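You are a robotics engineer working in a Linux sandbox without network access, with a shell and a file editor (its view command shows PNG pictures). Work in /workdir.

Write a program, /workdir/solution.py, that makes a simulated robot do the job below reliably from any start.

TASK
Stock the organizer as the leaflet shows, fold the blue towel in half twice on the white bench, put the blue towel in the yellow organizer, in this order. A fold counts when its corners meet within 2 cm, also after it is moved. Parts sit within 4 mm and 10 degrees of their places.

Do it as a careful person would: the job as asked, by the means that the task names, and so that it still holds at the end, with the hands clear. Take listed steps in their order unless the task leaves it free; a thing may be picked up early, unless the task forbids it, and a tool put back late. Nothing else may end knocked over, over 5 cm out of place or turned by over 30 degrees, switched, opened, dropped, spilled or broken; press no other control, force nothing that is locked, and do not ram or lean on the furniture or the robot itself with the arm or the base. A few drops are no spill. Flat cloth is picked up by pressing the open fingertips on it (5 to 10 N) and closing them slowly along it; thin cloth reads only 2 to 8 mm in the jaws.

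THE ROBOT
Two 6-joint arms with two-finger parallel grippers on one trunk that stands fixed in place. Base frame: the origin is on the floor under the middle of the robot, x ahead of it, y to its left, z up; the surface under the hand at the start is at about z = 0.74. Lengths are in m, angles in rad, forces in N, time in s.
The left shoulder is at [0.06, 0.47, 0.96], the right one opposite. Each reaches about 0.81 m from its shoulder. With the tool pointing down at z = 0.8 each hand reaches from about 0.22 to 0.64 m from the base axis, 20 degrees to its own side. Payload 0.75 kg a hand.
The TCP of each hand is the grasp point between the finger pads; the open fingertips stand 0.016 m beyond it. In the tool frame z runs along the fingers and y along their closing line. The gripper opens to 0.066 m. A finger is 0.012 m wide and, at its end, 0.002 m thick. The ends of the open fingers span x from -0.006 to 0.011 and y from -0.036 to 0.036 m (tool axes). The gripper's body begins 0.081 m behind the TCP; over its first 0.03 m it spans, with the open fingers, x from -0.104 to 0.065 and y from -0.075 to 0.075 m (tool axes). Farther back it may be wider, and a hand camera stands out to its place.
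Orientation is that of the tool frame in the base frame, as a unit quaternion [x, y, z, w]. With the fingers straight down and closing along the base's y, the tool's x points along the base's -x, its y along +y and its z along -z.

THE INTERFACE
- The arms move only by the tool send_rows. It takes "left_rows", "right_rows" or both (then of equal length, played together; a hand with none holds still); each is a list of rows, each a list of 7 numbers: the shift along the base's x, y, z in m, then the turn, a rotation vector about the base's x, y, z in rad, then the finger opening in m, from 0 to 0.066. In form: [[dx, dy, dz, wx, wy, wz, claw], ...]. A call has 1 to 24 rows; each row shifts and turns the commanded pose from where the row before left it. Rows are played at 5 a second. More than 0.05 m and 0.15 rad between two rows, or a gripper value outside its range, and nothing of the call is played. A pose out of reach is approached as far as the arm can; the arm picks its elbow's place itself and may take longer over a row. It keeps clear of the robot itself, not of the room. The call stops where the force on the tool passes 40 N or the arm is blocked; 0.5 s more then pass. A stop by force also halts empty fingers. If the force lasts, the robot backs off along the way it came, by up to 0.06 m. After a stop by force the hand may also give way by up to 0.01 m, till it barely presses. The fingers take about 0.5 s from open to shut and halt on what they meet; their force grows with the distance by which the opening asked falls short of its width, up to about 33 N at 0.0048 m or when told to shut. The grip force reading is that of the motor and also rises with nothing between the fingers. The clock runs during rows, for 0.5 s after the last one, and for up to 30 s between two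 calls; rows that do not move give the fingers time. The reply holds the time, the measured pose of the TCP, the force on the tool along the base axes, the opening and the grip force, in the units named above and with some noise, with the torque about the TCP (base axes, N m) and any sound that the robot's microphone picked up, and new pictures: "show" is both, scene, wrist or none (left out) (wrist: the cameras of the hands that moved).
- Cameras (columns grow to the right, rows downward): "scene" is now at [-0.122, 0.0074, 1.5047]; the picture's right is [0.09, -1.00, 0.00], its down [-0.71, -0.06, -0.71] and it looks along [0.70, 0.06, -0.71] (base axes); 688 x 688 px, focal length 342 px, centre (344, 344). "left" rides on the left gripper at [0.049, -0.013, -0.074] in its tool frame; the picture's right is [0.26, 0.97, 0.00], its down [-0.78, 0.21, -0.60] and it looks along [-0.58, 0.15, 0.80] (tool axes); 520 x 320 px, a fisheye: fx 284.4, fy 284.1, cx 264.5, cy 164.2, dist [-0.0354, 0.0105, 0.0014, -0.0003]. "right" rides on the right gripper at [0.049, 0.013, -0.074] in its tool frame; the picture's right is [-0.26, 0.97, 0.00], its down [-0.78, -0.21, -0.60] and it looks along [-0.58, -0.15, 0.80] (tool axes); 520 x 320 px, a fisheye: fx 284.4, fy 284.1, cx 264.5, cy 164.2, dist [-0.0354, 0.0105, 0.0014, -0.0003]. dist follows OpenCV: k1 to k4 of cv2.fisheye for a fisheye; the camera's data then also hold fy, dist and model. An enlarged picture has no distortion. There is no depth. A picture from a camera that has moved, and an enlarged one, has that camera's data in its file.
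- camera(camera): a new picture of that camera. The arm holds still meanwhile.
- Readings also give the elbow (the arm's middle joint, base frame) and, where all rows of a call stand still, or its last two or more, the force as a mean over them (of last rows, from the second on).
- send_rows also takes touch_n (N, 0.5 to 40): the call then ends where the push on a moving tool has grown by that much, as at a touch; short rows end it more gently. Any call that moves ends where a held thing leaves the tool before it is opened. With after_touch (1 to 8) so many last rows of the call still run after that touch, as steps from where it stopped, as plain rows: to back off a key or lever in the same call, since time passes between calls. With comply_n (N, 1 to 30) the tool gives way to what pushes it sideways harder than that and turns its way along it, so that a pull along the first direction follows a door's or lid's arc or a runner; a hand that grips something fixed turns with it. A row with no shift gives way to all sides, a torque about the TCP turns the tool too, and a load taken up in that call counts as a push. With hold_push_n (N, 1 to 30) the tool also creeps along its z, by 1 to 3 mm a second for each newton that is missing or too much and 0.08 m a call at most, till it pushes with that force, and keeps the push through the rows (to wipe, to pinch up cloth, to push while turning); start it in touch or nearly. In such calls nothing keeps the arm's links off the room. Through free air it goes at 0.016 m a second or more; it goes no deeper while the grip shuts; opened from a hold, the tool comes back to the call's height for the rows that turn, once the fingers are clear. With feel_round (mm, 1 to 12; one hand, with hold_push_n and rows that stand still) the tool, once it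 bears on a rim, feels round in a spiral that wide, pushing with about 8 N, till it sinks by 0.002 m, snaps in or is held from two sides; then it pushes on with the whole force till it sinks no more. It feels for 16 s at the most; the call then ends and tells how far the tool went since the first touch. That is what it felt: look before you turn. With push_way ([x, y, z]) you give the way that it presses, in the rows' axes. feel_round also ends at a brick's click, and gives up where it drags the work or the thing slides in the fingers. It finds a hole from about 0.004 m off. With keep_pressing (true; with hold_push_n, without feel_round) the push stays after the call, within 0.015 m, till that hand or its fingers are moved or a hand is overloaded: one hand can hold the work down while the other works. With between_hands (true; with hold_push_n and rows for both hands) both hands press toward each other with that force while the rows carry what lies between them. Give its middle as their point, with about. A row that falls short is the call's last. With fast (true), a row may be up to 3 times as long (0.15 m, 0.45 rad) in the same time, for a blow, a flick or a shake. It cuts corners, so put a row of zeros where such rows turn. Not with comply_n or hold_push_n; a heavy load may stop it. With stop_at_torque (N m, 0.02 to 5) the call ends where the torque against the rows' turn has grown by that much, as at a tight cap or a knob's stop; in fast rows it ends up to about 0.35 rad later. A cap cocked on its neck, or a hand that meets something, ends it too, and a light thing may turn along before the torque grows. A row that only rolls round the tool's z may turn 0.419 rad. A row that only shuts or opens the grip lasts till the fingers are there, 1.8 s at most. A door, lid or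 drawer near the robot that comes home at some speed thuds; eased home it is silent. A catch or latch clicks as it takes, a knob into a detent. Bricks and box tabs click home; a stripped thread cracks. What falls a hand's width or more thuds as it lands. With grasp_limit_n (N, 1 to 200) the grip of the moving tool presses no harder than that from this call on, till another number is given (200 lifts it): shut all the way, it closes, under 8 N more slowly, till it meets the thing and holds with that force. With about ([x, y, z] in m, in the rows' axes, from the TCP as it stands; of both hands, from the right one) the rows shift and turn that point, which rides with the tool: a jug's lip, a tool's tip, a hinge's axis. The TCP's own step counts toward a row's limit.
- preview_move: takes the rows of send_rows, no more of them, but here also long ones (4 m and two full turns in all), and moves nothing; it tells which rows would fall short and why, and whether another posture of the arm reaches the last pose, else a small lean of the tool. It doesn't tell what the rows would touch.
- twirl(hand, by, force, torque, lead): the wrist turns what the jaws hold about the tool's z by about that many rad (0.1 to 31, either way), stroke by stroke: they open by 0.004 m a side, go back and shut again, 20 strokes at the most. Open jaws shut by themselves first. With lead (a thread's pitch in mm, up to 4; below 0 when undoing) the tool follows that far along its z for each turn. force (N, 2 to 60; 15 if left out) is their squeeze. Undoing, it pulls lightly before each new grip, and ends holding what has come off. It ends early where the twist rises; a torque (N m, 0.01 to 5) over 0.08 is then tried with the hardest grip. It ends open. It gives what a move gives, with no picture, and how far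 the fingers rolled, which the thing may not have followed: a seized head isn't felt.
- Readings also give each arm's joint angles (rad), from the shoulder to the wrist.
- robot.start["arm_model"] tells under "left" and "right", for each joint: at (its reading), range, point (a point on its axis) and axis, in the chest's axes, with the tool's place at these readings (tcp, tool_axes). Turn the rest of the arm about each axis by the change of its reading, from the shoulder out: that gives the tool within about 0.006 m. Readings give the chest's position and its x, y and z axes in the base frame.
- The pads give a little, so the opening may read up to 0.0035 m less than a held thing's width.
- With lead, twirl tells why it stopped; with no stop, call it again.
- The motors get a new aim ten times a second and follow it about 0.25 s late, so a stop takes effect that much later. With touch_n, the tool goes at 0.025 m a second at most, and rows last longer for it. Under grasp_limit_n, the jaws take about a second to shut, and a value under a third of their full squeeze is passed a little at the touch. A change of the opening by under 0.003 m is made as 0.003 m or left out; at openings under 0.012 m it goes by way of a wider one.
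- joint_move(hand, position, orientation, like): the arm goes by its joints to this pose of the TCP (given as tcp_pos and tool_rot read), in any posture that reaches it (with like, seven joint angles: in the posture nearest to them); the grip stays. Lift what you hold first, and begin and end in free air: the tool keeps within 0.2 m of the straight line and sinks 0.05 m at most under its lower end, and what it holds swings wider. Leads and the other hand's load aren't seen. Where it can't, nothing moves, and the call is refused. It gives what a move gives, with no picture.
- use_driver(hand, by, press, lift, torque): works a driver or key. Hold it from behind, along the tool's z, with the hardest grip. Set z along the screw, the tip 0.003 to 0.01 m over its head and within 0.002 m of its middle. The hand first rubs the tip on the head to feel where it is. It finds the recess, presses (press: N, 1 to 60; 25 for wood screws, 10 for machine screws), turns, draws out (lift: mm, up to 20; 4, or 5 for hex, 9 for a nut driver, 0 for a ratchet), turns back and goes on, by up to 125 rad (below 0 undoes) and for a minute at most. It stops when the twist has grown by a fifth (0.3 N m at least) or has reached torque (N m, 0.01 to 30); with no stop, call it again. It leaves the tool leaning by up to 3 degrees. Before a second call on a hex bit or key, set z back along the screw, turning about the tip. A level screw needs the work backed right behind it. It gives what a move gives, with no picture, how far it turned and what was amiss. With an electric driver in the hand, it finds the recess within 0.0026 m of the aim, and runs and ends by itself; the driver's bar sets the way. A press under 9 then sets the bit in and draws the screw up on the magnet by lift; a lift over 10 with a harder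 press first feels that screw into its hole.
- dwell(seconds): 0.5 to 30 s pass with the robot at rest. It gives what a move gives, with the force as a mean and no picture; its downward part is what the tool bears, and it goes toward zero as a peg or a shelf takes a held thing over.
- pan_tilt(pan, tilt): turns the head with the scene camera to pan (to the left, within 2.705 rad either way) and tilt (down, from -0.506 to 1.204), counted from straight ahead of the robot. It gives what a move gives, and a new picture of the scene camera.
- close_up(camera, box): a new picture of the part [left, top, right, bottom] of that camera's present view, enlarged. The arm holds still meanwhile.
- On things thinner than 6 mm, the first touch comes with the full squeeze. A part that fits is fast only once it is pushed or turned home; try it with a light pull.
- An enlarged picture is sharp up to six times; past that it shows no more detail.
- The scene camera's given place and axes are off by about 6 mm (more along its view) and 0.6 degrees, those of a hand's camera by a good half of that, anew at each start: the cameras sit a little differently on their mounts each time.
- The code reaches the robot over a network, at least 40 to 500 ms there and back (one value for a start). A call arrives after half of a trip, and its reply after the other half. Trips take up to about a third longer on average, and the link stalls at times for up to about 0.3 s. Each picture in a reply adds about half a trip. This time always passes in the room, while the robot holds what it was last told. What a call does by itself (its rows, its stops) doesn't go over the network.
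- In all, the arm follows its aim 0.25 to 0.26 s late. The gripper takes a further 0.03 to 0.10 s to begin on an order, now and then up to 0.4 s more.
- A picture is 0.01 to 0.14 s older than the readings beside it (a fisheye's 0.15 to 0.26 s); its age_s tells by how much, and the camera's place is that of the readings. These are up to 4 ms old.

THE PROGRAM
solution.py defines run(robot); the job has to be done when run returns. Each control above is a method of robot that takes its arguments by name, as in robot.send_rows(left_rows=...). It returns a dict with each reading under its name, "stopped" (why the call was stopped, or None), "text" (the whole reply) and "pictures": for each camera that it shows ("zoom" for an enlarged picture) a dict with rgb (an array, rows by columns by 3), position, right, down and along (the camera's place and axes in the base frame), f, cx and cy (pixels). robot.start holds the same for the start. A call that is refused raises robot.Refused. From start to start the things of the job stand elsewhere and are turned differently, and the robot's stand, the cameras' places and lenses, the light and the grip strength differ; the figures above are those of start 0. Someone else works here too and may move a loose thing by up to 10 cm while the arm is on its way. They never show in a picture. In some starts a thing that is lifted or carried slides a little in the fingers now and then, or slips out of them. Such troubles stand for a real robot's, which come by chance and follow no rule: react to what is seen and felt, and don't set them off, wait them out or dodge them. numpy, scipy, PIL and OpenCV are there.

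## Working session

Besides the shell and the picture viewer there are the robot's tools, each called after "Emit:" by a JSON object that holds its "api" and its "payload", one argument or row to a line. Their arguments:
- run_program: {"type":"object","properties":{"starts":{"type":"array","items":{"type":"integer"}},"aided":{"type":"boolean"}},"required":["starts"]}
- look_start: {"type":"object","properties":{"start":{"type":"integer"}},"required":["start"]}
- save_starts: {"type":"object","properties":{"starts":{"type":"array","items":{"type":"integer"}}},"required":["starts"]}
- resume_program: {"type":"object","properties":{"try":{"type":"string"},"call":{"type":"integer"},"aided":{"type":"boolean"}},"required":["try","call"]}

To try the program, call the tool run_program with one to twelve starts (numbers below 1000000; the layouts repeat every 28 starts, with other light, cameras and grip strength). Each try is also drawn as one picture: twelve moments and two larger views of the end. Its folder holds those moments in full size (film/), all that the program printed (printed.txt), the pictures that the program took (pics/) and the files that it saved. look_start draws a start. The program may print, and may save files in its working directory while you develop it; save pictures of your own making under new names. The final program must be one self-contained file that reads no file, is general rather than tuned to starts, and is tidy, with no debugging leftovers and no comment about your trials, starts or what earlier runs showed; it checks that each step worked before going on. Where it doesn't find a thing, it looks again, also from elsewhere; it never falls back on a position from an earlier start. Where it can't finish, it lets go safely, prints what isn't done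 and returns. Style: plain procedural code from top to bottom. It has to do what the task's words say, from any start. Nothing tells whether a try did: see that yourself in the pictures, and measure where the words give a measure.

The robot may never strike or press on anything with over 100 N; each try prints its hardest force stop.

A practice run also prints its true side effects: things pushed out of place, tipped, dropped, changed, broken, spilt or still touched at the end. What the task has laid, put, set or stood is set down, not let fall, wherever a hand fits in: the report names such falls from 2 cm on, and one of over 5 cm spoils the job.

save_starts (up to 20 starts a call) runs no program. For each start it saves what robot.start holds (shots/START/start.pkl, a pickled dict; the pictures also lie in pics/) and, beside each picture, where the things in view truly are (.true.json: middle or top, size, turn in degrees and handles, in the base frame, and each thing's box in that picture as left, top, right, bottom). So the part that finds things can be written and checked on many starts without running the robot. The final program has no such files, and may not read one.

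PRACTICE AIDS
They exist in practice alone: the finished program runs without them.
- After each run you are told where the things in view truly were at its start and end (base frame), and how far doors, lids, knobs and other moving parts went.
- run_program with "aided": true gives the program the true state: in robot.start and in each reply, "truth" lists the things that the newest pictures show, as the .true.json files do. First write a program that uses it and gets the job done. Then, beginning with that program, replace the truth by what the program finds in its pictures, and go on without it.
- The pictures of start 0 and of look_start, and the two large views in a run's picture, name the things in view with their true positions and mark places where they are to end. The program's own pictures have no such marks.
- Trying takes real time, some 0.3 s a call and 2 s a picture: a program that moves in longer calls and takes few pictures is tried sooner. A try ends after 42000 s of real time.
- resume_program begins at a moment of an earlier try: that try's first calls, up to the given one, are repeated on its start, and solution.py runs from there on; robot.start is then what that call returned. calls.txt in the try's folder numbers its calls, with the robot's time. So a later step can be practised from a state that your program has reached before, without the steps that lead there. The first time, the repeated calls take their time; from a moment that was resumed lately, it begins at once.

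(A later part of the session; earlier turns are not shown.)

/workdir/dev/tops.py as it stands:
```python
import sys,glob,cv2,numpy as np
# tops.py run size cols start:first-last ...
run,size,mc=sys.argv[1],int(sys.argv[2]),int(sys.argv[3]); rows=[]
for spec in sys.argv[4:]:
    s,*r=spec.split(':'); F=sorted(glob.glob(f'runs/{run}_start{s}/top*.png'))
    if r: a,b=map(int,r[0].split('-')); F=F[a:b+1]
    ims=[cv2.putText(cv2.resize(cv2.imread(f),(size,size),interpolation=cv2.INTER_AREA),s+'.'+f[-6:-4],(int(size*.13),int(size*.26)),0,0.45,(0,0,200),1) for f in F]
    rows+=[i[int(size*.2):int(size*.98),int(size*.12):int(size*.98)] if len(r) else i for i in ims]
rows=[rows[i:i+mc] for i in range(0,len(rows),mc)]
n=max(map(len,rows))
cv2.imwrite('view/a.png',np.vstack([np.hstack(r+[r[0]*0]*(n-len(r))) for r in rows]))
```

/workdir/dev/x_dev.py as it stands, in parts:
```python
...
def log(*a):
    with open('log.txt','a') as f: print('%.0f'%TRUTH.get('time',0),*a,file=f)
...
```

```bash
cd /workdir; python3 dev/tops.py 122 420 5 1:10-13 6:7-16 24:10-13 24:35-37; cat dev/x_*.py | head -230
```

```text
import pickle, os, time, json
LOG=[]; TRUTH={}
_note=note
def note(reply):
    if reply.get('truth'):
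        for t in reply['truth']:
            if 'nipple' not in t['name'] and 'centre' in t: TRUTH[t['name']]=t
        TRUTH['all']=reply['truth']
    if 'time' in reply: TRUTH['time']=reply['time']
    return _note(reply)
def log(*a):
    with open('log.txt','a') as f: print('%.0f'%TRUTH.get('time',0),*a,file=f)
np.set_printoptions(precision=4,suppress=True,linewidth=200)
def start_no(): return int(os.getcwd().split('start')[-1].split('_')[0])
def cached_calibrate(robot):
    note(robot.start); fn='/workdir/cache/cal%d.pkl'%start_no()
    if os.path.exists(fn):
        follow(robot, {hand: line(hand, tcp(hand), parked(hand), 0.045) for hand in ARM})
        pic = note(robot.pan_tilt(pan=0.08, tilt=0.85))['pictures']['scene']
        A,S,V=pickle.load(open(fn,'rb')); SCENE.update(S); SCENE['picture']=pic
        for h in ARM: ARM[h]['error']=A[h]['error']; ARM[h]['fingers']=A[h]['fingers']
        return V
    t0=time.time(); V=calibrate(robot); log('cal',time.time()-t0,[len(V[h]) for h in V],SCENE['error'],[ARM[h]['error'] for h in ARM])
    pickle.dump((ARM,SCENE,V),open(fn,'wb')); pickle.dump(TRUTH,open(fn.replace('cal','truth'),'wb'))
    follow(robot, {hand: line(hand, tcp(hand), (tcp(hand)[0]+[0,0,0.1],tool(0)), 0.045) for hand in ARM})
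    follow(robot, {hand: line(hand, tcp(hand), parked(hand), 0.045) for hand in ARM})
    return V
def corners(): return np.array(TRUTH['blue towel']['own_corners'])

_send=send
def send(robot,commands,grips,**o):
    t0=TRUTH.get('time',0); r=_send(robot,commands,grips,**o); n=len(next(iter(commands.values())))
    if n<5 and r['time']-t0>5.5 and not o.get('hold_push_n') and not o.get('touch_n'): log('  SLOW %.1f'%(r['time']-t0),r['text'][:260].replace('\n',' | '))
    if r['stopped']: log('  STOP',r['stopped'][11:82],r['left_wrist_force'],r['right_wrist_force'])
    return r
SHOT=[0]
def truth_box():
    o=TRUTH['yellow organizer']; a=np.radians(o['yaw']+90)
    return {'middle':np.array(o['centre'][:2]),'yaw':a}
KEPT=[0]
def keep(tag,hand,view,nipple,held=None):
    cam={k:v for k,v in view.items() if k not in('colour','classes')}
    pickle.dump(dict(tag=tag,hand=hand,cam=cam,mount=ARM[hand]['camera']|{'rgb':None},pose=tcp(hand),width=ARM[hand]['width'],k=NIPPLES.index(nipple) if False else [n is nipple for n in NIPPLES].index(True),held=held,nipples=[dict(n) for n in NIPPLES],org=ORGANIZER['pose'],white=dict(WHITE),truth=TRUTH.get('all')),open('k%03d_%s.pkl'%(KEPT[0],tag),'wb')); KEPT[0]+=1
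def log_truth():
    out=[]
    for n in NIPPLES:
        T=[t for t in TRUTH.get('all',[]) if t['name'].startswith(n['kind']) and abs(t['size'][2]-n['length'])<0.003]
        out.append(n['state'][:2]+(':%d/%d'%(1e3*norm(np.array(T[0]['centre'])-n['middle']),T[0]['tilt']) if T and n['middle'] is not None else ''))
    log('TRUTH',*out)
def begin(robot):
    V = cached_calibrate(robot)
    for h in ARM: ARM[h]['camera'] = mounted(hand_view(robot, h), tcp(h))
    WHITE.update(scene=white_of(SCENE['bench']), left=white_of(V['left']), right=white_of(V['right']))
    find_bench([read_view(c, 'scene') for c in SCENE['bench']])
    H = cv2.dilate(ARM['right']['fingers'].astype(np.uint8), np.ones((5, 5)))
    return [read_view(c, 'right', H) for c in V['right']]
def keep_views(views,tag='s'):
    pickle.dump(dict(views=[{k:v for k,v in w.items() if k not in('colour','classes')}|{'seen':w['colour'][...,3]>0.5} for w in views],nipples=[dict(n) for n in NIPPLES],org=ORGANIZER['pose'],white=dict(WHITE),top=dict(TOP),truth=TRUTH.get('all')),open(tag+'%03d.pkl'%KEPT[0],'wb'))
def experiment(robot): pass
LIMIT=[1e9]
_follow=follow
def follow(robot,paths,grip=None,**o):
    if TRUTH.get('time',0)>LIMIT[0]: LIMIT[0]=1e9; raise GiveUp('time limit')
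    return _follow(robot,paths,grip,**o)

def move_through(robot, hand, poses, step=0.035, **options):
    path = [tcp(hand)]
    for pose in poses:
        path += line(hand, path[-1], pose, step)
    return follow(robot, {hand: path[1:]}, **options)


def settle(robot, hand, position, axes, within=0.0015, tries=3):
    """Corrects what is left of a move."""
    for _ in range(tries):
        if norm(tcp(hand)[0] - position) < within:
            break
        move(robot, hand, position, axes)


def gathers(fresh=False):
    if fresh: ORDER.clear()
    T = tc(); near = sorted(np.argsort(T[:, 0])[:2], key=lambda k: T[k, 2]) if not ORDER else ORDER[0]
    if not ORDER:
        far = [k for k in range(4) if k not in near]; ORDER.extend([near, [[k for k in far if (k - n) % 2][0] for n in near]])
    return 'low %d top %d' % tuple(1e3 * norm(T[a] - T[b]) for a, b in zip(*ORDER)) + ' near%s far%s' % tuple(str(mm(T[o[1]] - T[o[0]])).replace(' ', '') for o in ORDER)
ORDER = []

VAR = ['']; PAR = dict(in1=(0.016, 0.016), in2=(0.02, 0.02), near1=(0.001, 0.001), near2=(0.001, -0.004), push1=12, push2=15, pr=19, in3=0.016, taut=(0.01, 0.003))
def pop():
    Q = json.load(open('/workdir/dev/queue.json'))
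    if 'mock' not in os.getcwd(): json.dump(Q[1:], open('/workdir/dev/queue.json', 'w'))
    return Q[int(os.environ.get('V', 0))]
def show(robot, tag):
    outline = look_at_towel(robot); snap(tag); log(tag, spread4(), true_gaps(), box_of(outline)); return outline

def resumed(robot, dumpfile):
    note(robot.start); note(robot.dwell(seconds=0.5))
    A,S,V=pickle.load(open('/workdir/cache/cal%d.pkl'%start_no(),'rb')); SCENE.update(S)
    for h in ARM: ARM[h]['error']=A[h]['error']; ARM[h]['fingers']=A[h]['fingers']; ARM[h]['grip']=min(ARM[h]['width'],OPEN)
    SCENE['picture']=note(robot.camera(camera='scene'))['pictures']['scene']
    D=pickle.load(open('/workdir/runs/'+dumpfile,'rb')); TOP.update(D['top']); ORGANIZER.update(D['org']); LEAFLET.update(D['leaf'])
    WHITE.update(scene=white_of(SCENE['bench']), left=white_of(V['left']), right=white_of(V['right']))
    OFFS.append((D['tc'][0]-np.array(D['truth']['own_corners'])[0])[:2]); TOWEL['middle']=D['tc'].mean(0)[:2]
    for n in NIPPLES: n.update(state='seated', middle=seat_of(n), axis=UP)
    TOP['towel'] = False; TOP['heights'] = widened(height_map(), 0.012)
def peek(robot, tag, hands=(), half=0.2, at_=None):
    p = np.mean([tcp(h)[0] for h in hands], 0) - [0, 0, 0.03] if at_ is None else at_
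    dump(scene_zoom(robot, p, half), tag + '_s')
    for h in hands: dump(hand_view(robot, h), tag + '_' + h[0])
    log('  ', tag, mm(tc()) if 'blue towel' in TRUTH else '', [ARM[h]['width'] for h in hands], true_gaps())
def tell(robot, corner, tag, hands):
    def rel(p): return str(mm((p[:2] - corner[:2]) @ rot_z(corner[2])[:2, :2]) + mm(p[2] - BENCH)).replace(' ', '')
    dump(scene_zoom(robot, on_organizer((-0.06, -0.07), CLOTH + 0.02, corner), 0.17), tag + '_s')
    for h in hands: dump(hand_view(robot, h), tag + '_' + h[0])
    log('      ' + tag, *[rel(tips(h)) for h in ARM if 'tip' in ARM[h]], '|', *[rel(p) for p in (tc() if 'blue towel' in TRUTH else [])])
def spread4():
    if 'blue towel' not in TRUTH: return ''
    T = tc(); return 'MAX %d' % (1e3 * norm(T[:, None] - T).max())
def from_above(robot, outline, tag, hand='left'):
    middle = at(box_of(outline)[0], CLOTH); yaw = bearing(middle - SHOULDER[hand]); axes = tool(yaw, -0.3)
    mount = ARM[hand]['camera']; position = middle + [0, 0, 0.27] - 0.08 * at(heading(yaw), 0) - axes @ mount['pos']
    while not reaches(hand, position, axes) and position[0] > 0.2:
        position = position - 0.01 * at(heading(yaw), 0); axes = rot(-0.035 * at(heading(yaw + np.pi / 2), 0)) @ axes
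    move(robot, hand, position, axes, 0.048, grip=OPEN); dump(hand_view(robot, hand), tag + '_above')
def look_away(robot): robot.pan_tilt(pan=0.0, tilt=-0.5)
def corner_dumps(robot, tag):
    if 'blue towel' not in TRUTH: return
    T = tc(); done = []
    for p in T[np.argsort(T[:, 2])]:
        if any(norm(p - q) < 0.1 for q in done): continue
        done.append(p); dump(scene_zoom(robot, at(p[:2] + 0.02 * unit(TOWEL['middle'] - p[:2]), CLOTH), 0.065), tag)
def pair_gap():
    T = tc(); D = norm(T[:, None] - T) + np.eye(4); return D.min(1).max()
def inspect(robot, point, inward, tag, hands, side=False):
    for hand in hands:
        mount = ARM[hand]['camera']; P = at(point + 0.012 * heading(inward), CLOTH + 0.004); out = bearing(P - SHOULDER[hand]); opts = []
        for yaw in out + np.arange(-2.2, 2.21, 0.2):
            for lean in np.arange(-0.3, 0.71, 0.1):
                axes = tool(yaw, lean); pos = P - axes @ (mount['pos'] + 0.155 * rays(mount, np.array([264., 85])))
                if reaches(hand, pos, axes, 0.57) and pos[2] > BENCH + 0.06: opts.append((0.3 * abs(wrap(yaw - inward)) + abs(lean + 0.1), pos, axes))
        if not opts: continue
        _, pos, axes = min(opts, key=lambda o: o[0])
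        move_through(robot, hand, [(at(pos, 0.9), axes), (pos, axes)], 0.048, grip=OPEN); dump(hand_view(robot, hand), tag + '_top')
        for k, (yaw, lean) in enumerate(((inward + 0.5, 0.85), (inward, 0.5)) if side else ()):
            axes = tool(yaw, lean); pos = at(point - 0.03 * heading(yaw), BENCH + 0.04)
            if reaches(hand, pos, axes): move(robot, hand, pos, axes, 0.048); dump(hand_view(robot, hand), tag + '_low%d' % k)
            else: log('   no low view', k)
        return

def mm(v, d=0): return ((np.asarray(v) * 1e3).round(d) if d else (np.asarray(v) * 1e3).round().astype(int)).ravel().tolist()
OFFS = []
def tc(): return corners() + (at(np.median(OFFS, 0), 0) if OFFS else 0)
def learn_offset(outline):
    C = outline_corners(outline)
    for p in corners():
        c = min(C, key=lambda c: norm(c['point'] - p[:2]))
        if p[2] < 0.7425 and abs(c['angle'] - 1.57) < 0.3 and norm(c['point'] - p[:2]) < 0.018: OFFS.append(c['point'] - 0.001 * c['inward'] - p[:2])
def nearest_true(p):
    if 'blue towel' not in TRUTH: return ''
    k = np.argmin(norm(tc() - p)); return 'c%d%s' % (k, str(mm(tc()[k] - p)).replace(' ', ''))
def true_gaps():
    if 'blue towel' not in TRUTH: return ''
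    T = tc(); return ' '.join('%d-%d%s' % (j, i, str(mm(T[j] - T[i])).replace(' ', '')) for i in range(4) for j in range(4) if (T[i][2], i) < (T[j][2], j) and norm(T[i] - T[j]) < 0.07)
def snap(tag,arrows=(),mid=(0.52,0.2),half=0.33):
    cam=TOWEL['camera']; g=level_grid(mid,half,0.001,0.743); im=sample(cam,g)[::-1,::-1,::-1].copy()
    px=lambda q:(int((mid[1]+half-q[1])*1e3),int((mid[0]+half-q[0])*1e3)); T=TRUTH.get('blue towel')
    for k,p in enumerate(tc() if T else []):
        u=px(on_level(cam['pos'],unit(p-cam['pos']),0.743))
        cv2.circle(im,u,3,(0,0,255),1); cv2.putText(im,'%d:%d'%(k,round((p[2]-0.74)*1e3)),(u[0]+5,u[1]),0,0.7,(0,0,255),2)
    for a,b in arrows: cv2.arrowedLine(im,px(a),px(b),(0,160,0),2,tipLength=0.08)
    cv2.putText(im,'s%d.%d %s'%(start_no(),SHOT[0],tag),(5,36),0,1.2,(0,100,0),3)
    cv2.imwrite('top%02d.png'%SHOT[0],im); dump(cam,tag,'top%02d.pkl'%SHOT[0]); SHOT[0]+=1
    log('TOP',SHOT[0]-1,tag,T and T['lies_open'],T and mm(tc()))
def dump(cam,tag,fn=None,**more):
    if fn is None: fn='w%03d_%s.pkl'%(KEPT[0],tag); KEPT[0]+=1
    T=TRUTH.get('blue towel')
    pickle.dump(dict(more,arm={h:{k:v for k,v in ARM[h].items() if k in ('tip','yaw','lean','pitch','inner','grip','slack')} for h in ARM},cam=cam,tag=tag,truth=T,tc=T and tc(),top={k:v for k,v in TOP.items() if k not in ("towel","heights")},org=dict(ORGANIZER),leaf=dict(LEAFLET),pose={h:tcp(h) for h in ARM},tips={h:tips(h) for h in ARM if 'tip' in ARM[h]}),open(fn,'wb'))
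def wide(robot, tag, z=0.9):
    cam = scene_zoom(robot, at(fold_corner() + [0.07, 0.16], z), 0.25); dump(cam, tag); log('  ', tag, mm(tc()) if 'blue towel' in TRUTH else '', [ARM[h]['width'] for h in ARM], true_gaps())
```

View /workdir/view/a.png

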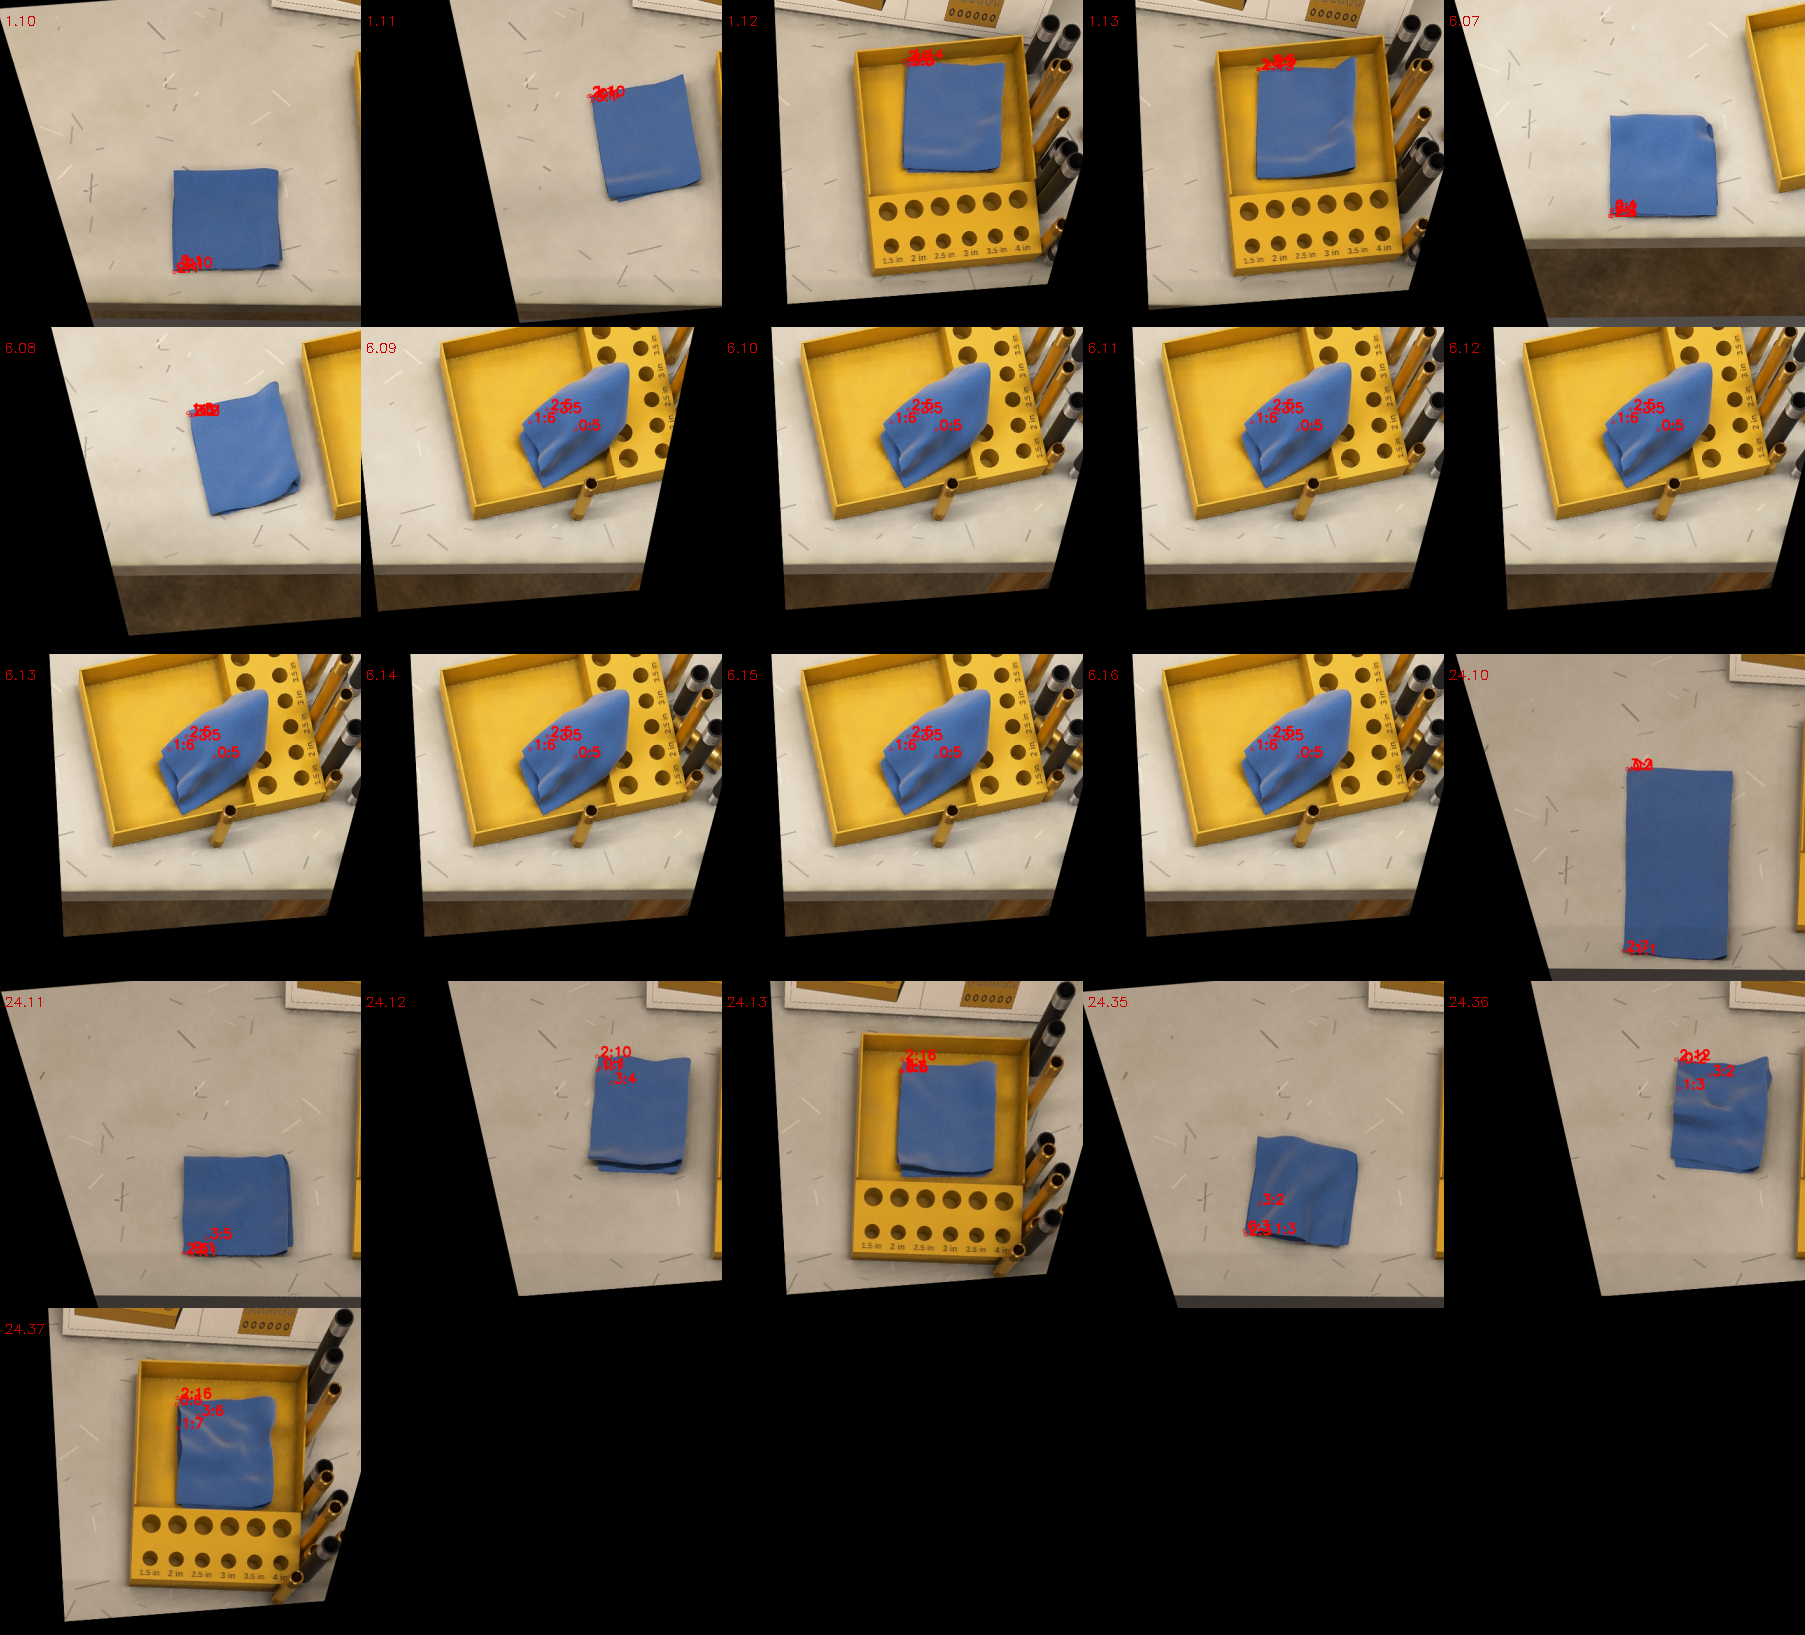

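```bash
cd /workdir; awk '$1>275 && $1<400' runs/122_start6/log.txt | cut -c1-220 | grep -v "^3[5-9].* TOP\|^3[6-9].*PUT" | head -40; python3 dev/mm.py 122 4 450 6:T1_s 6:T1_r 6:T3_s 6:T3_r
```

```text
280 LAID 2 - MAX 8 1-0[-6,1,3] 2-0[-8,0,2] 3-0[-5,-1,1] 1-2[2,1,1] 1-3[-1,2,2] 2-3[-3,1,1] [124] [128]
280    landed2 [393, 188, 741, 387, 189, 744, 385, 188, 743, 388, 186, 742] [] 1-0[-6,1,3] 2-0[-8,0,2] 3-0[-5,-2,1] 1-2[2,1,1] 1-3[-1,3,2] 2-3[-3,2,1]
288    fit 0.1485 0.1665 ([171, 156, 160, 160], [4, 13, 3, 5], [2], [379, 20])
288    stack 3 [0.002 0.002]
288 TOP 7 F2 0.25 [390, 188, 741, 377, 190, 745, 379, 188, 743, 384, 187, 742]
288 FOLD2 MAX 13 1-0[-13,2,4] 2-0[-11,0,2] 3-0[-6,-1,1] 1-2[-2,2,2] 1-3[-7,3,3] 2-3[-5,1,1] True
298     down ([4, -3, 2], [-5, -9, 3])
302    shoved left [2, -7, 4] [-18, -12, -1] [-15.5  11.   19.3]
308   TURNED 1-0[-1,12,4] 2-0[-2,10,2] 3-0[-2,5,1] 1-2[1,2,2] 1-3[1,7,3] 2-3[0,5,1] (array([0.5263, 0.0668]), 0.18418395519256592, 0.15170696377754211, np.float64(0.23563308107506434))
308 TOP 8 staged 0.26 [582, 143, 741, 581, 155, 745, 580, 153, 743, 580, 148, 742]
314    crease -0.002500000000000023 0.02 0.2
316     down ([1, 4, 3], [10, -10, 1])
319     rubbed ([544, 18, 744], 0.0061)
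321     closed ('right', 0.0044, 'c0[38,133,-5]')
322    T1 [578, 150, 741, 577, 160, 745, 576, 159, 743, 576, 154, 742] [0.0042] 1-0[-1,10,4] 2-0[-2,9,2] 3-0[-2,4,1] 1-2[1,1,2] 1-3[1,6,3] 2-3[0,5,1]
331    T3 [620, -80, 745, 622, -71, 750, 622, -75, 748, 620, -77, 747] [0.0036] 1-0[2,9,5] 2-0[2,5,3] 3-0[0,3,2] 1-2[0,4,2] 1-3[2,6,3] 2-3[2,2,1]
340 TOP 9 T 0.16 [555, -235, 745, 566, -164, 746, 587, -191, 745, 582, -205, 745]
340 PUT 2-0[32,44,0] 3-0[27,30,0] 1-2[-21,27,1] 3-2[-5,-14,0] 1-3[-16,41,1] (array([ 0.5685, -0.2477]), 0.20905661582946777, 0.11708269268274307, np.float64(2.098559254363157)) [68]
344    crease None 0.024 0.12
348 TOP 10 T 0.16 [555, -235, 745, 566, -164, 746, 587, -191, 745, 582, -205, 745]
348 PUT 2-0[32,44,0] 3-0[27,30,0] 1-2[-21,27,1] 3-2[-5,-14,0] 1-3[-16,41,1] (array([ 0.5685, -0.2477]), 0.20914970338344574, 0.11705027520656586, np.float64(2.098961092082136)) [68]
352    crease None 0.028 0.06
356 PUT 2-0[32,44,0] 3-0[27,30,0] 1-2[-21,27,1] 3-2[-5,-14,0] 1-3[-16,41,1] (array([ 0.5685, -0.2477]), 0.20907999575138092, 0.11705590039491653, np.float64(2.0989609922135957)) [68]
360    crease None 0.028 0.02
368    crease None 0.02 0.2
376    crease None 0.024 0.12
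384    crease None 0.028 0.06
392    crease None 0.028 0.02
396 IN False False MAX 71
396 LOOK area 0.19
```

View /workdir/view/a.png

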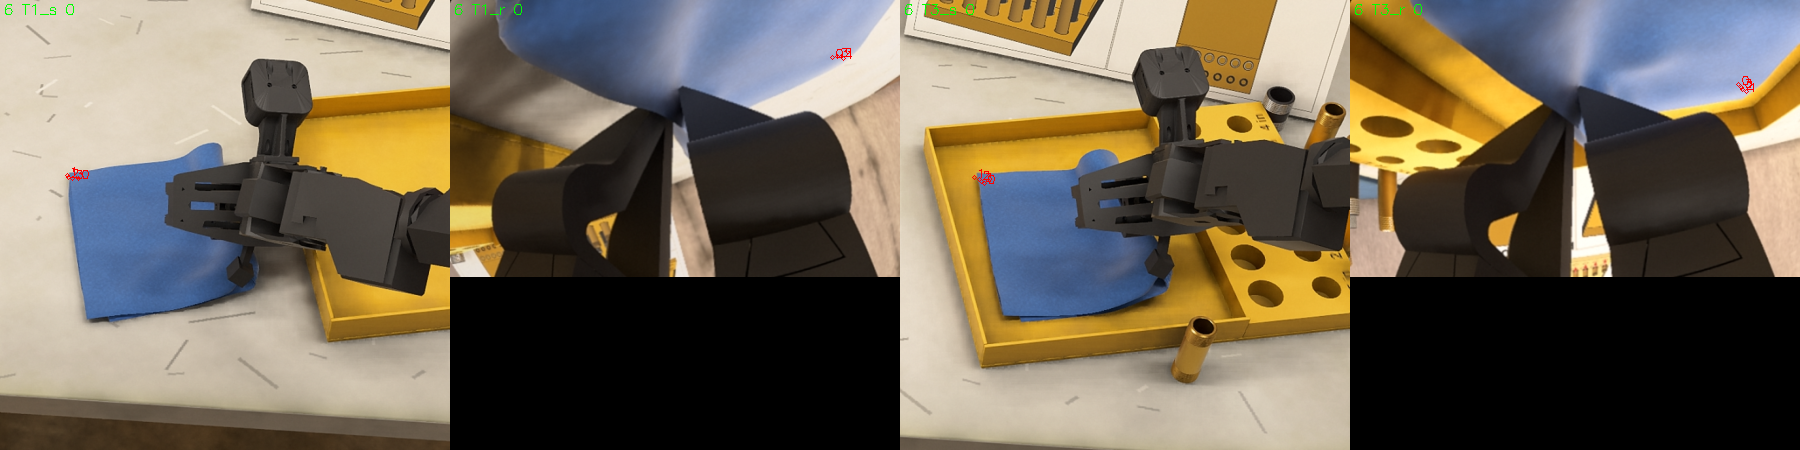

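```bash
cd /workdir; grep -nE " (32[89]|33[0-9]|340)\.[0-9]" runs/122_start6/calls.txt | cut -c1-300 | head -20; head -3 runs/122_start6/calls.txt | cut -c1-300; grep -n "def stand_aside" -A22 dev/p*.py
```

```text
155:155 329.2 s send_rows
156:156 329.5 s close_up
157:157 330.7 s send_rows
158:158 332.6 s send_rows
159:159 333.8 s send_rows
160:160 335.0 s send_rows
161:161 336.7 s send_rows
162:162 339.9 s send_rows
163:163 340.3 s close_up
1 3.5 s send_rows
2 4.9 s pan_tilt
3 6.1 s send_rows
dev/p4_slide.py:23:def stand_aside(robot):
dev/p4_slide.py-24-    """Takes the empty hands out of the scene camera's view of the bench's middle."""
dev/p4_slide.py-25-    for _ in range(2):
dev/p4_slide.py-26-        paths = {}
dev/p4_slide.py-27-        for hand in ARM:
dev/p4_slide.py-28-            position, axes = tcp(hand)
dev/p4_slide.py-29-            if norm(position - ASIDE[hand][0]) > 0.04 and 'tip' not in ARM[hand]:
dev/p4_slide.py-30-                clear = position + max(0.92 - position[2], 0) * (UP - 0.5 * axes[:, 2] * [1, 1, 0]), axes
dev/p4_slide.py-31-                paths[hand] = line(hand, (position, axes), clear, 0.048) + line(hand, clear, ASIDE[hand], 0.048)
dev/p4_slide.py-32-        if paths:
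dev/p4_slide.py-33-            follow(robot, paths)
dev/p4_slide.py-34-
dev/p4_slide.py-35-
dev/p4_slide.py-36-def organizer_weight():
dev/p4_slide.py-37-    """The organizer's centre of mass, in its own axes."""
dev/p4_slide.py-38-    seated = in_state('seated')
dev/p4_slide.py-39-    masses = np.array([0.5] + [140 * nipple['radius'] * nipple['length'] for nipple in seated])
dev/p4_slide.py-40-    return masses @ ([(-0.035, 0)] + [nipple['place'] for nipple in seated]) / masses.sum()
dev/p4_slide.py-41-
dev/p4_slide.py-42-
dev/p4_slide.py-43-def possible_pushes():
dev/p4_slide.py-44-    """Pushes with the open fingertips on each side of the organizer. Yields their poses and the organizer's along them."""
dev/p4_slide.py-45-    weight, gone = organizer_weight(), np.arange(0, 0.42, 0.003)
```

```bash
cd /workdir; ls runs | sed 's/_start.*//' | uniq -c | tail -30 | tr '\n' ' '; echo; for r in $(seq 98 122); do for d in runs/$(printf %03d $r)_start*; do [ -f $d/log.txt ] && grep -hE "FOLD2| IN " $d/log.txt | awk -v s=${d##*/} '{ if ($2=="FOLD2") printf "F%s%s ", $4, substr($NF,1,1); else printf "[IN %s%s%s] ", substr($3,1,1),substr($4,1,1),$6} END {if (NR) printf "(%s) | ", s}'; done; echo; done | grep -v '^$' | sed 's/_start/s/g' | cut -c1-900
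```

```text
      1 093       1 094       1 095       1 096       1 097       1 098       1 099       1 100       1 101       1 102       1 103       1 104       1 105       1 106       1 107      12 108       1 109       1 110       1 111       1 112       1 113       1 114       4 115      12 116      12 117      12 118      12 119      12 120      12 121      12 122 
F13T [IN TM] (108s0) | F156F F21F (108s1) | F180F (108s13) | F46T [IN TM] (108s2) | F25T [IN TM] (108s21) | F49F (108s23) | F21F (108s3) | F36F (108s4) | F22T [IN TM] (108s8) | F31T [IN TM] (108s9) | 
F30F (117s10) | F14T [IN TF67] (117s11) | F11T [IN TF29] F43F (117s15) | F162F F40F (117s16) | F12T [IN TT13] F16T [IN TT6] (117s17) | F21F F179F (117s20) | F12T [IN TT14] F7T [IN TT8] (117s22) | F20T [IN TT15] F18T [IN TT11] (117s25) | F83F (117s5) | 
F14T [IN TT13] (118s10) | F82F F11T [IN TT9] (118s12) | F13T [IN TT12] (118s18) | F31F (118s19) | F16T [IN TT16] (118s27) | 
F8T [IN TT7] (119s0) | F20F F127F (119s1) | F13T [IN TT14] F170F (119s13) | F41F (119s21) | F23F F23F (119s23) | F33F F108F F44F (119s24) | F48F (119s3) | F162F F20F (119s4) | F173F (119s8) | F23F F14T [IN TT13] (119s9) | 
F12T [IN TT26] F238F F12T [IN TT12] (122s1) | F13F F16F (122s11) | F18T [IN TT15] (122s13) | F11T [IN TT11] (122s15) | F184F F233F F38F (122s20) | F62F (122s21) | F44T [IN TT14] F53T [IN TT40] (122s24) | F37F F34F (122s26) | F9T [IN TT7] F26F (122s4) | F13T [IN FF71] (122s6) | F12T [IN TT9] F20T [IN TT18] F40F (122s8) | 
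```

```bash
cd /workdir; cat > dev/f2t.py <<'E'
import sys,glob,re
for r in sys.argv[1:]:
  for d in sorted(glob.glob(f'/workdir/runs/{r}_start*'),key=lambda s:int(s.split('start')[-1])):
    try: L=open(d+'/log.txt').read().split('\n')
    except: continue
    row=None
    for l in L:
        w=l.split()
        if len(w)<2: continue
        if w[1]=='first': row=[f"{r}s{d.split('start')[-1]}@{w[0]}",f"{w[3]}/{w[5]}",w[6][4:],w[7][3:]]
        elif row is None: continue
        elif w[1]=='seed':
            ws=re.findall(r'[\d.]+',l[l.rindex('['):]); row.append(f"{w[2][0]}:{w[4]}/{w[6]}w{float(ws[w[2]=='right'])*1e3:.1f}")
        elif w[1]=='middle': 
            m=re.findall(r'\[[^\]]*\]',l); row.append(''.join(m[:3]).replace(' ',''))
        elif w[1]=='LAID': row.append('L'+w[5])
        elif w[1]=='FOLD2': row.append('F'+w[3]+w[-1][0]); print(*row); row=None
        elif w[1]=='LOOK': print(*row,'X'); row=None
E
python3 dev/f2t.py 117 118 119 122
```

```text
117s5@232 333/329 [0,3,2] [-4,-3,2] [:741,/163,w13000.0 [-3,-20,3][-6,21,3][0.26,0.72] F83F
117s10@182 328/329 [3,3,2] [4,1,1] [:743,/156,w3000.0 [:744,/154,w3000.0 X
117s10@462 329/330 [-3,6,4] [-2,3,0] [:741,/151,w3000.0 [-4,-20,3][0,18,3][0.26,0.72] F30F
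117s10@760 289/294 [-3,-5,1] [2,-2,0] [:741,/190,w1000.0 [:741,/197,w2000.0 X
117s11@303 323/324 [-4,-2,7] [-4,1,0] [:749,/143,w8000.0 [0,-20,5][-5,19,3][0.26,0.7] F14T
117s15@261 326/327 [0,7,3] [1,3,2] [:751,/161,w0.0 [-9,-20,2][-2,22,3][0.26,0.72] F11T
117s15@686 292/291 [-3,1,1] [-4,1,9] [:741,/186,w2000.0 [2,-25,16][2,24,2][0.26,0.6] F43F
117s16@304 328/324 [3,3,2] [-1,4,0] [:742,/157,w14000.0 [-5,-21,5][-3,20,3][0.26,0.72] F162F
117s16@671 293/296 [-1,5,1] [2,1,3] [:742,/176,w0.0 [:742,/199,w1000.0 [-5,-15,5][5,19,3][0.26,0.6] F40F
117s17@393 287/283 [-3,4,3] [-7,-5,13] [:741,/174,w2000.0 [-3,-20,3][4,19,2][0.26,0.6] F12T
117s17@791 296/289 [1,3,0] [-6,1,11] [:741,/191,w8000.0 [-4,-20,3][1,18,2][0.26,0.6] F16T
117s20@461 328/325 [1,5,5] [-2,0,6] [:741,/146,w2000.0 [-3,-20,3][-6,18,3][0.26,0.72] F21F
117s20@839 326/322 [5,1,10] [1,-1,11] [:749,/156,w16000.0 [:748,/156,w17000.0 [-4,-19,4][-5,20,3][0.26,0.72] F179F
117s22@300 296/292 [8,7,2] [4,2,3] [:746,/202,w2000.0 [-3,-16,3][-1,17,3][0.26,0.6] F12T
117s22@749 294/294 [2,4,1] [2,4,1] [:742,/186,w1000.0 [-3,-17,3][2,18,2][0.26,0.6] F7T
117s25@218 289/290 [6,5,5] [7,1,1] [:742,/181,w0.0 [:742,/187,w4000.0 [-4,-21,5][0,20,3][0.26,0.6] F20T
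117s25@567 289/289 [3,3,0] [3,2,7] [:741,/156,w15000.0 [:741,/159,w18000.0 X
117s25@786 288/289 [-4,0,1] [-3,-1,2] [:742,/160,w4000.0 [-3,-19,4][5,22,3][0.26,0.6] F18T
118s10@256 328/326 [-2,2,2] [-4,2,0] l:top/near[0,3,2]w15000.0 [-4,-21,3][-2,23,4][0.26,0.72] L14 F14T
118s12@439 293/290 [4,0,14] [1,3,2] l:top/near[7,0,14]w18000.0 [-1,-21,4][-1,22,3][0.26,0.6] L84 L86 L81 F82F
118s12@702 291/293 [-5,2,5] [-3,3,1] l:top/near[-1,3,4]w18000.0 [-3,-20,4][2,23,3][0.26,0.6] L11 F11T
118s18@612 292/286 [1,5,9] [-5,-1,2] l:top/near[1,5,10]w18000.0 [-3,-21,4][1,21,3][0.26,0.6] L12 F13T
118s19@616 329/319 [6,4,1] [-4,3,0] l:top/near[6,3,0]w16000.0 [-2,-21,4][-4,18,3][0.26,0.72] L31 L31 L31 F31F
118s27@370 292/292 [-3,8,2] [-3,2,1] l:top/near[-3,9,2]w18000.0 X
118s27@872 294/291 [7,0,11] [4,0,2] l:top/near[12,-1,10]w18000.0 [-2,-18,4][3,19,3][0.26,0.6] L15 F16T
119s0@194 328/332 [0,5,3] [5,1,1] l:top/near[15,15,4]w2000.0 X
119s0@408 294/297 [1,6,1] [4,3,2] l:top/near[4,5,1]w16000.0 [-2,-17,1][7,20,3][0.26,0.6] L7 F8T
119s1@220 293/294 [-7,0,3] [-6,1,4] l:top/near[-3,3,4]w13000.0 [-4,-18,3][-1,21,2][0.26,0.6] L21 F20F
119s1@531 292/287 [-1,3,3] [-6,-2,13] l:top/near[0,3,4]w17000.0 [-4,-20,3][1,22,2][0.26,0.6] L127 F127F
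119s3@243 336/327 [6,1,3] [-3,1,1] l:top/near[26,16,2]w14000.0 [0,-21,4][-4,20,3][0.34,0.64] L51 F48F
119s4@452 325/335 [-4,-3,1] [6,-2,-1] l:top/near[-4,-3,0]w13000.0 [-2,-20,4][-4,18,3][0.34,0.64] L157 F162F
119s4@746 332/326 [4,2,0] [-2,2,0] l:top/near[3,1,1]w14000.0 [-2,-20,4][-3,18,3][0.34,0.64] L19 F20F
119s7@690 288/293 [-5,1,19] [0,3,3] l:top/near[-4,-2,14]w18000.0 X
119s8@454 289/287 [-7,5,5] [-9,-3,9] l:top/near[0,10,2]w22000.0 [-3,-20,1][4,17,1][0.26,0.6] L173 F173F
119s9@204 331/330 [-3,2,5] [-4,1,2] l:top/near[-1,3,5]w15000.0 [-8,-18,3][-3,18,3][0.36,0.64] L24 F23F
119s9@534 292/286 [-2,5,3] [-10,-6,12] l:top/near[-1,6,2]w19000.0 X
119s9@822 327/328 [7,7,2] [7,-1,9] l:top/near[8,6,0]w11000.0 [-8,-16,3][0,21,2][0.34,0.64] L13 F14T
119s13@239 328/330 [3,6,3] [5,1,3] l:top/near[18,10,3]w2000.0 X
119s13@527 293/291 [0,-3,1] [-2,2,5] l:top/near[0,-4,2]w17000.0 [-6,-18,2][3,17,3][0.26,0.6] L13 F13T
119s13@844 294/292 [7,1,0] [4,-3,1] l:top/near[7,4,0]w17000.0 [-11,-17,1][6,21,3][0.26,0.6] L170 F170F
119s21@830 294/293 [4,-11,1] [4,-3,0] l:top/near[4,-12,0]w14000.0 [-8,-18,4][6,19,3][0.26,0.6] L39 F41F
119s23@229 332/327 [2,3,1] [-3,2,1] l:top/near[11,10,2]w14000.0 [-5,-17,1][-4,18,3][0.26,0.72] L23 F23F
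119s23@488 328/326 [-2,6,5] [-4,2,3] l:top/near[1,7,5]w16000.0 [-4,-15,2][-1,19,3][0.26,0.72] L23 F23F
119s24@191 336/329 [5,4,12] [-2,4,0] l:top/near[5,2,13]w15000.0 [-4,-17,3][-1,21,3][0.26,0.72] L31 F33F
119s24@430 316/334 [3,14,6] [21,22,0] l:top/near[6,11,8]w14000.0 [-2,-17,3][-4,17,3][0.26,0.72] L108 F108F
119s24@832 325/322 [2,22,5] [-1,3,0] l:top/near[15,30,0]w18000.0 [-3,-16,3][-2,20,3][0.26,0.72] L43 F44F
122s1@321 290/289 [6,2,6] [5,5,2] l:245/240w3.4 r:251/247w2.3 [-4,-18,3][3,23,2][0.26,0.6] L13 F12T
122s1@662 293/293 [-3,3,3] [-3,6,0] l:257/208w2.3 r:265/221w1.9 [-2,-19,3][-2,16,2][0.26,0.6] L231 F238F
122s1@930 291/293 [1,7,7] [3,2,2] l:246/247w6.5 r:250/254w5.3 [-3,-17,3][-1,19,2][0.26,0.6] L12 F12T
122s4@256 295/293 [-1,2,1] [-3,-2,10] l:244/239w5.3 r:252/248w3.4 [-2,-20,4][2,21,3][0.26,0.6] L8 F9T
122s4@1200 293/290 [1,-1,9] [-2,2,9] l:244/237w2.9 r:253/247w3.3 [0,-17,4][3,20,3][0.26,0.6] L23 F26F
122s6@236 290/290 [0,7,1] [0,-1,2] l:243/237w3.2 r:253/250w5.0 [-3,-19,6][2,16,3][0.26,0.64] L8 F13T
122s8@224 294/292 [3,6,1] [1,0,2] l:248/246w4.7 r:254/252w3.9 [-2,-15,1][2,17,1][0.26,0.6] L11 F12T
122s8@692 292/287 [3,-1,17] [-2,2,9] l:244/235w6.0 r:252/245w4.7 [-4,-19,1][4,15,2][0.26,0.6] L20 F20T
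122s8@1197 288/295 [-7,-7,2] [0,-3,-3] l:220/238w3.1 r:226/242w2.3 [-6,-17,2][5,16,1][0.26,0.6] L39 F40F
122s11@444 289/289 [6,5,6] [6,2,2] l:246/238w3.4 r:252/246w6.1 [-5,-20,5][1,19,3][0.26,0.6] L13 F13F
122s11@710 289/292 [-3,6,14] [0,2,3] l:239/237w6.5 r:247/247w2.7 [-2,-20,5][3,22,3][0.26,0.6] L16 F16F
122s13@1002 284/289 [5,1,5] [10,3,3] l:239/236w3.5 r:243/241w4.5 [-6,-19,1][3,18,2][0.26,0.6] L16 F18T
122s15@489 289/288 [4,3,1] [3,4,3] l:244/240w3.7 r:249/245w3.7 [-6,-18,1][1,21,2][0.26,0.6] L11 F11T
122s20@175 288/289 [6,6,1] [7,-3,1] l:274/244w6.1 r:280/253w2.2 [-4,-19,4][1,22,3][0.26,0.52] L183 F184F
122s20@486 286/290 [8,3,0] [12,-1,5] l:269/248w6.6 r:277/252w4.5 [-1,-16,4][5,22,3][0.26,0.52] L233 F233F
122s20@928 289/286 [-4,4,12] [-7,-3,13] l:243/237w3.2 r:254/248w1.8 [-6,-16,3][2,22,3][0.26,0.52] L38 F38F
122s21@936 289/289 [2,4,1] [1,0,2] l:241/238w2.2 r:247/246w7.2 [-7,-16,4][6,16,3][0.26,0.6] L63 F62F
122s24@366 290/289 [2,12,6] [1,4,1] l:246/244w7.3 r:253/254w7.6 [-4,-15,4][6,20,3][0.26,0.6] L44 F44T
122s24@1051 291/286 [-4,10,10] [-9,4,0] l:244/231w3.2 r:249/240w2.9 [-3,-19,3][4,18,2][0.26,0.6] L53 F53T
122s26@639 287/287 [11,4,1] [11,4,4] l:239/226w3.4 r:245/233w1.9 [-6,-16,0][5,20,2][0.26,0.6] L37 F37F
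122s26@1131 291/286 [-1,4,1] [-6,-2,9] l:238/227w7.4 r:249/236w1.9 [-8,-17,0][4,18,2][0.26,0.6] L35 F34F
```

```bash
cd /workdir; python3 dev/mm.py 122 4 480 26:pinched2_s:0 26:landed2_s:0 26:pinched2_s:1 26:landed2_s:1 20:pinched2_s:2 20:landed2_s:2 8:pinched2_s:2 8:landed2_s:2 21:pinched2_s:0 21:landed2_s:0 20:pinched2_s:1 20:landed2_s:1 15:pinched2_s:0 15:landed2_s:0 4:pinched2_s:1 4:landed2_s:1; grep -h "LAID 2" runs/122_start{26,20,8,21,4}/log.txt | cut -c1-200
```

```text
675 LAID 2 - MAX 37 0-1[0,-32,1] 2-1[-17,-4,0] 3-1[-14,-35,0] 0-2[17,-28,1] 3-2[3,-31,0] 0-3[14,3,1] [131] [131]
1169 LAID 2 - MAX 35 2-0[2,32,0] 0-1[2,-29,1] 2-1[4,3,1] 3-1[5,-32,0] 0-3[-3,3,1] 2-3[-1,35,1] [127] [132]
213 LAID 2 - MAX 183 1-0[-9,-2,1] 2-3[-16,53,13] [128] [129]
528 LAID 2 - MAX 233 1-0[24,-37,12] 3-2[-12,-19,0] [126] [130]
960 LAID 2 - MAX 38 1-0[2,-26,2] 2-0[1,-28,10] 3-0[22,3,0] 2-1[-1,-2,8] 1-3[-20,-29,2] 2-3[-21,-31,10] [121] [127]
259 LAID 2 - MAX 11 1-0[-7,-6,4] 2-0[-10,-6,2] 3-0[-2,0,2] 1-2[3,0,2] 3-2[8,6,0] 1-3[-5,-6,2] [125] [128]
730 LAID 2 - MAX 20 1-0[0,-4,2] 2-0[4,-6,18] 3-0[9,3,0] 2-1[4,-2,16] 1-3[-9,-7,2] 2-3[-5,-9,18] [129] [128]
1233 LAID 2 - MAX 39 1-0[5,37,1] 2-0[-11,38,1] 3-0[-6,6,0] 2-1[-16,1,0] 1-3[11,31,1] 2-3[-5,32,1] [115] [119]
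972 LAID 2 - MAX 63 1-0[4,-1,2] 2-0[-38,-48,1] 3-0[-37,-49,0] 1-2[42,47,1] 1-3[41,48,2] 2-3[-1,1,1] [124] [128]
292 LAID 2 - MAX 8 1-0[0,1,2] 2-0[1,3,3] 2-1[1,2,1] 0-3[-7,1,1] 1-3[-7,2,3] 2-3[-6,4,4] [128] [128]
1238 LAID 2 - MAX 23 1-0[-3,-8,1] 2-0[-5,15,3] 2-1[-2,23,2] 0-3[-2,-5,1] 1-3[-5,-13,2] 2-3[-7,10,4] [127] [126]
```

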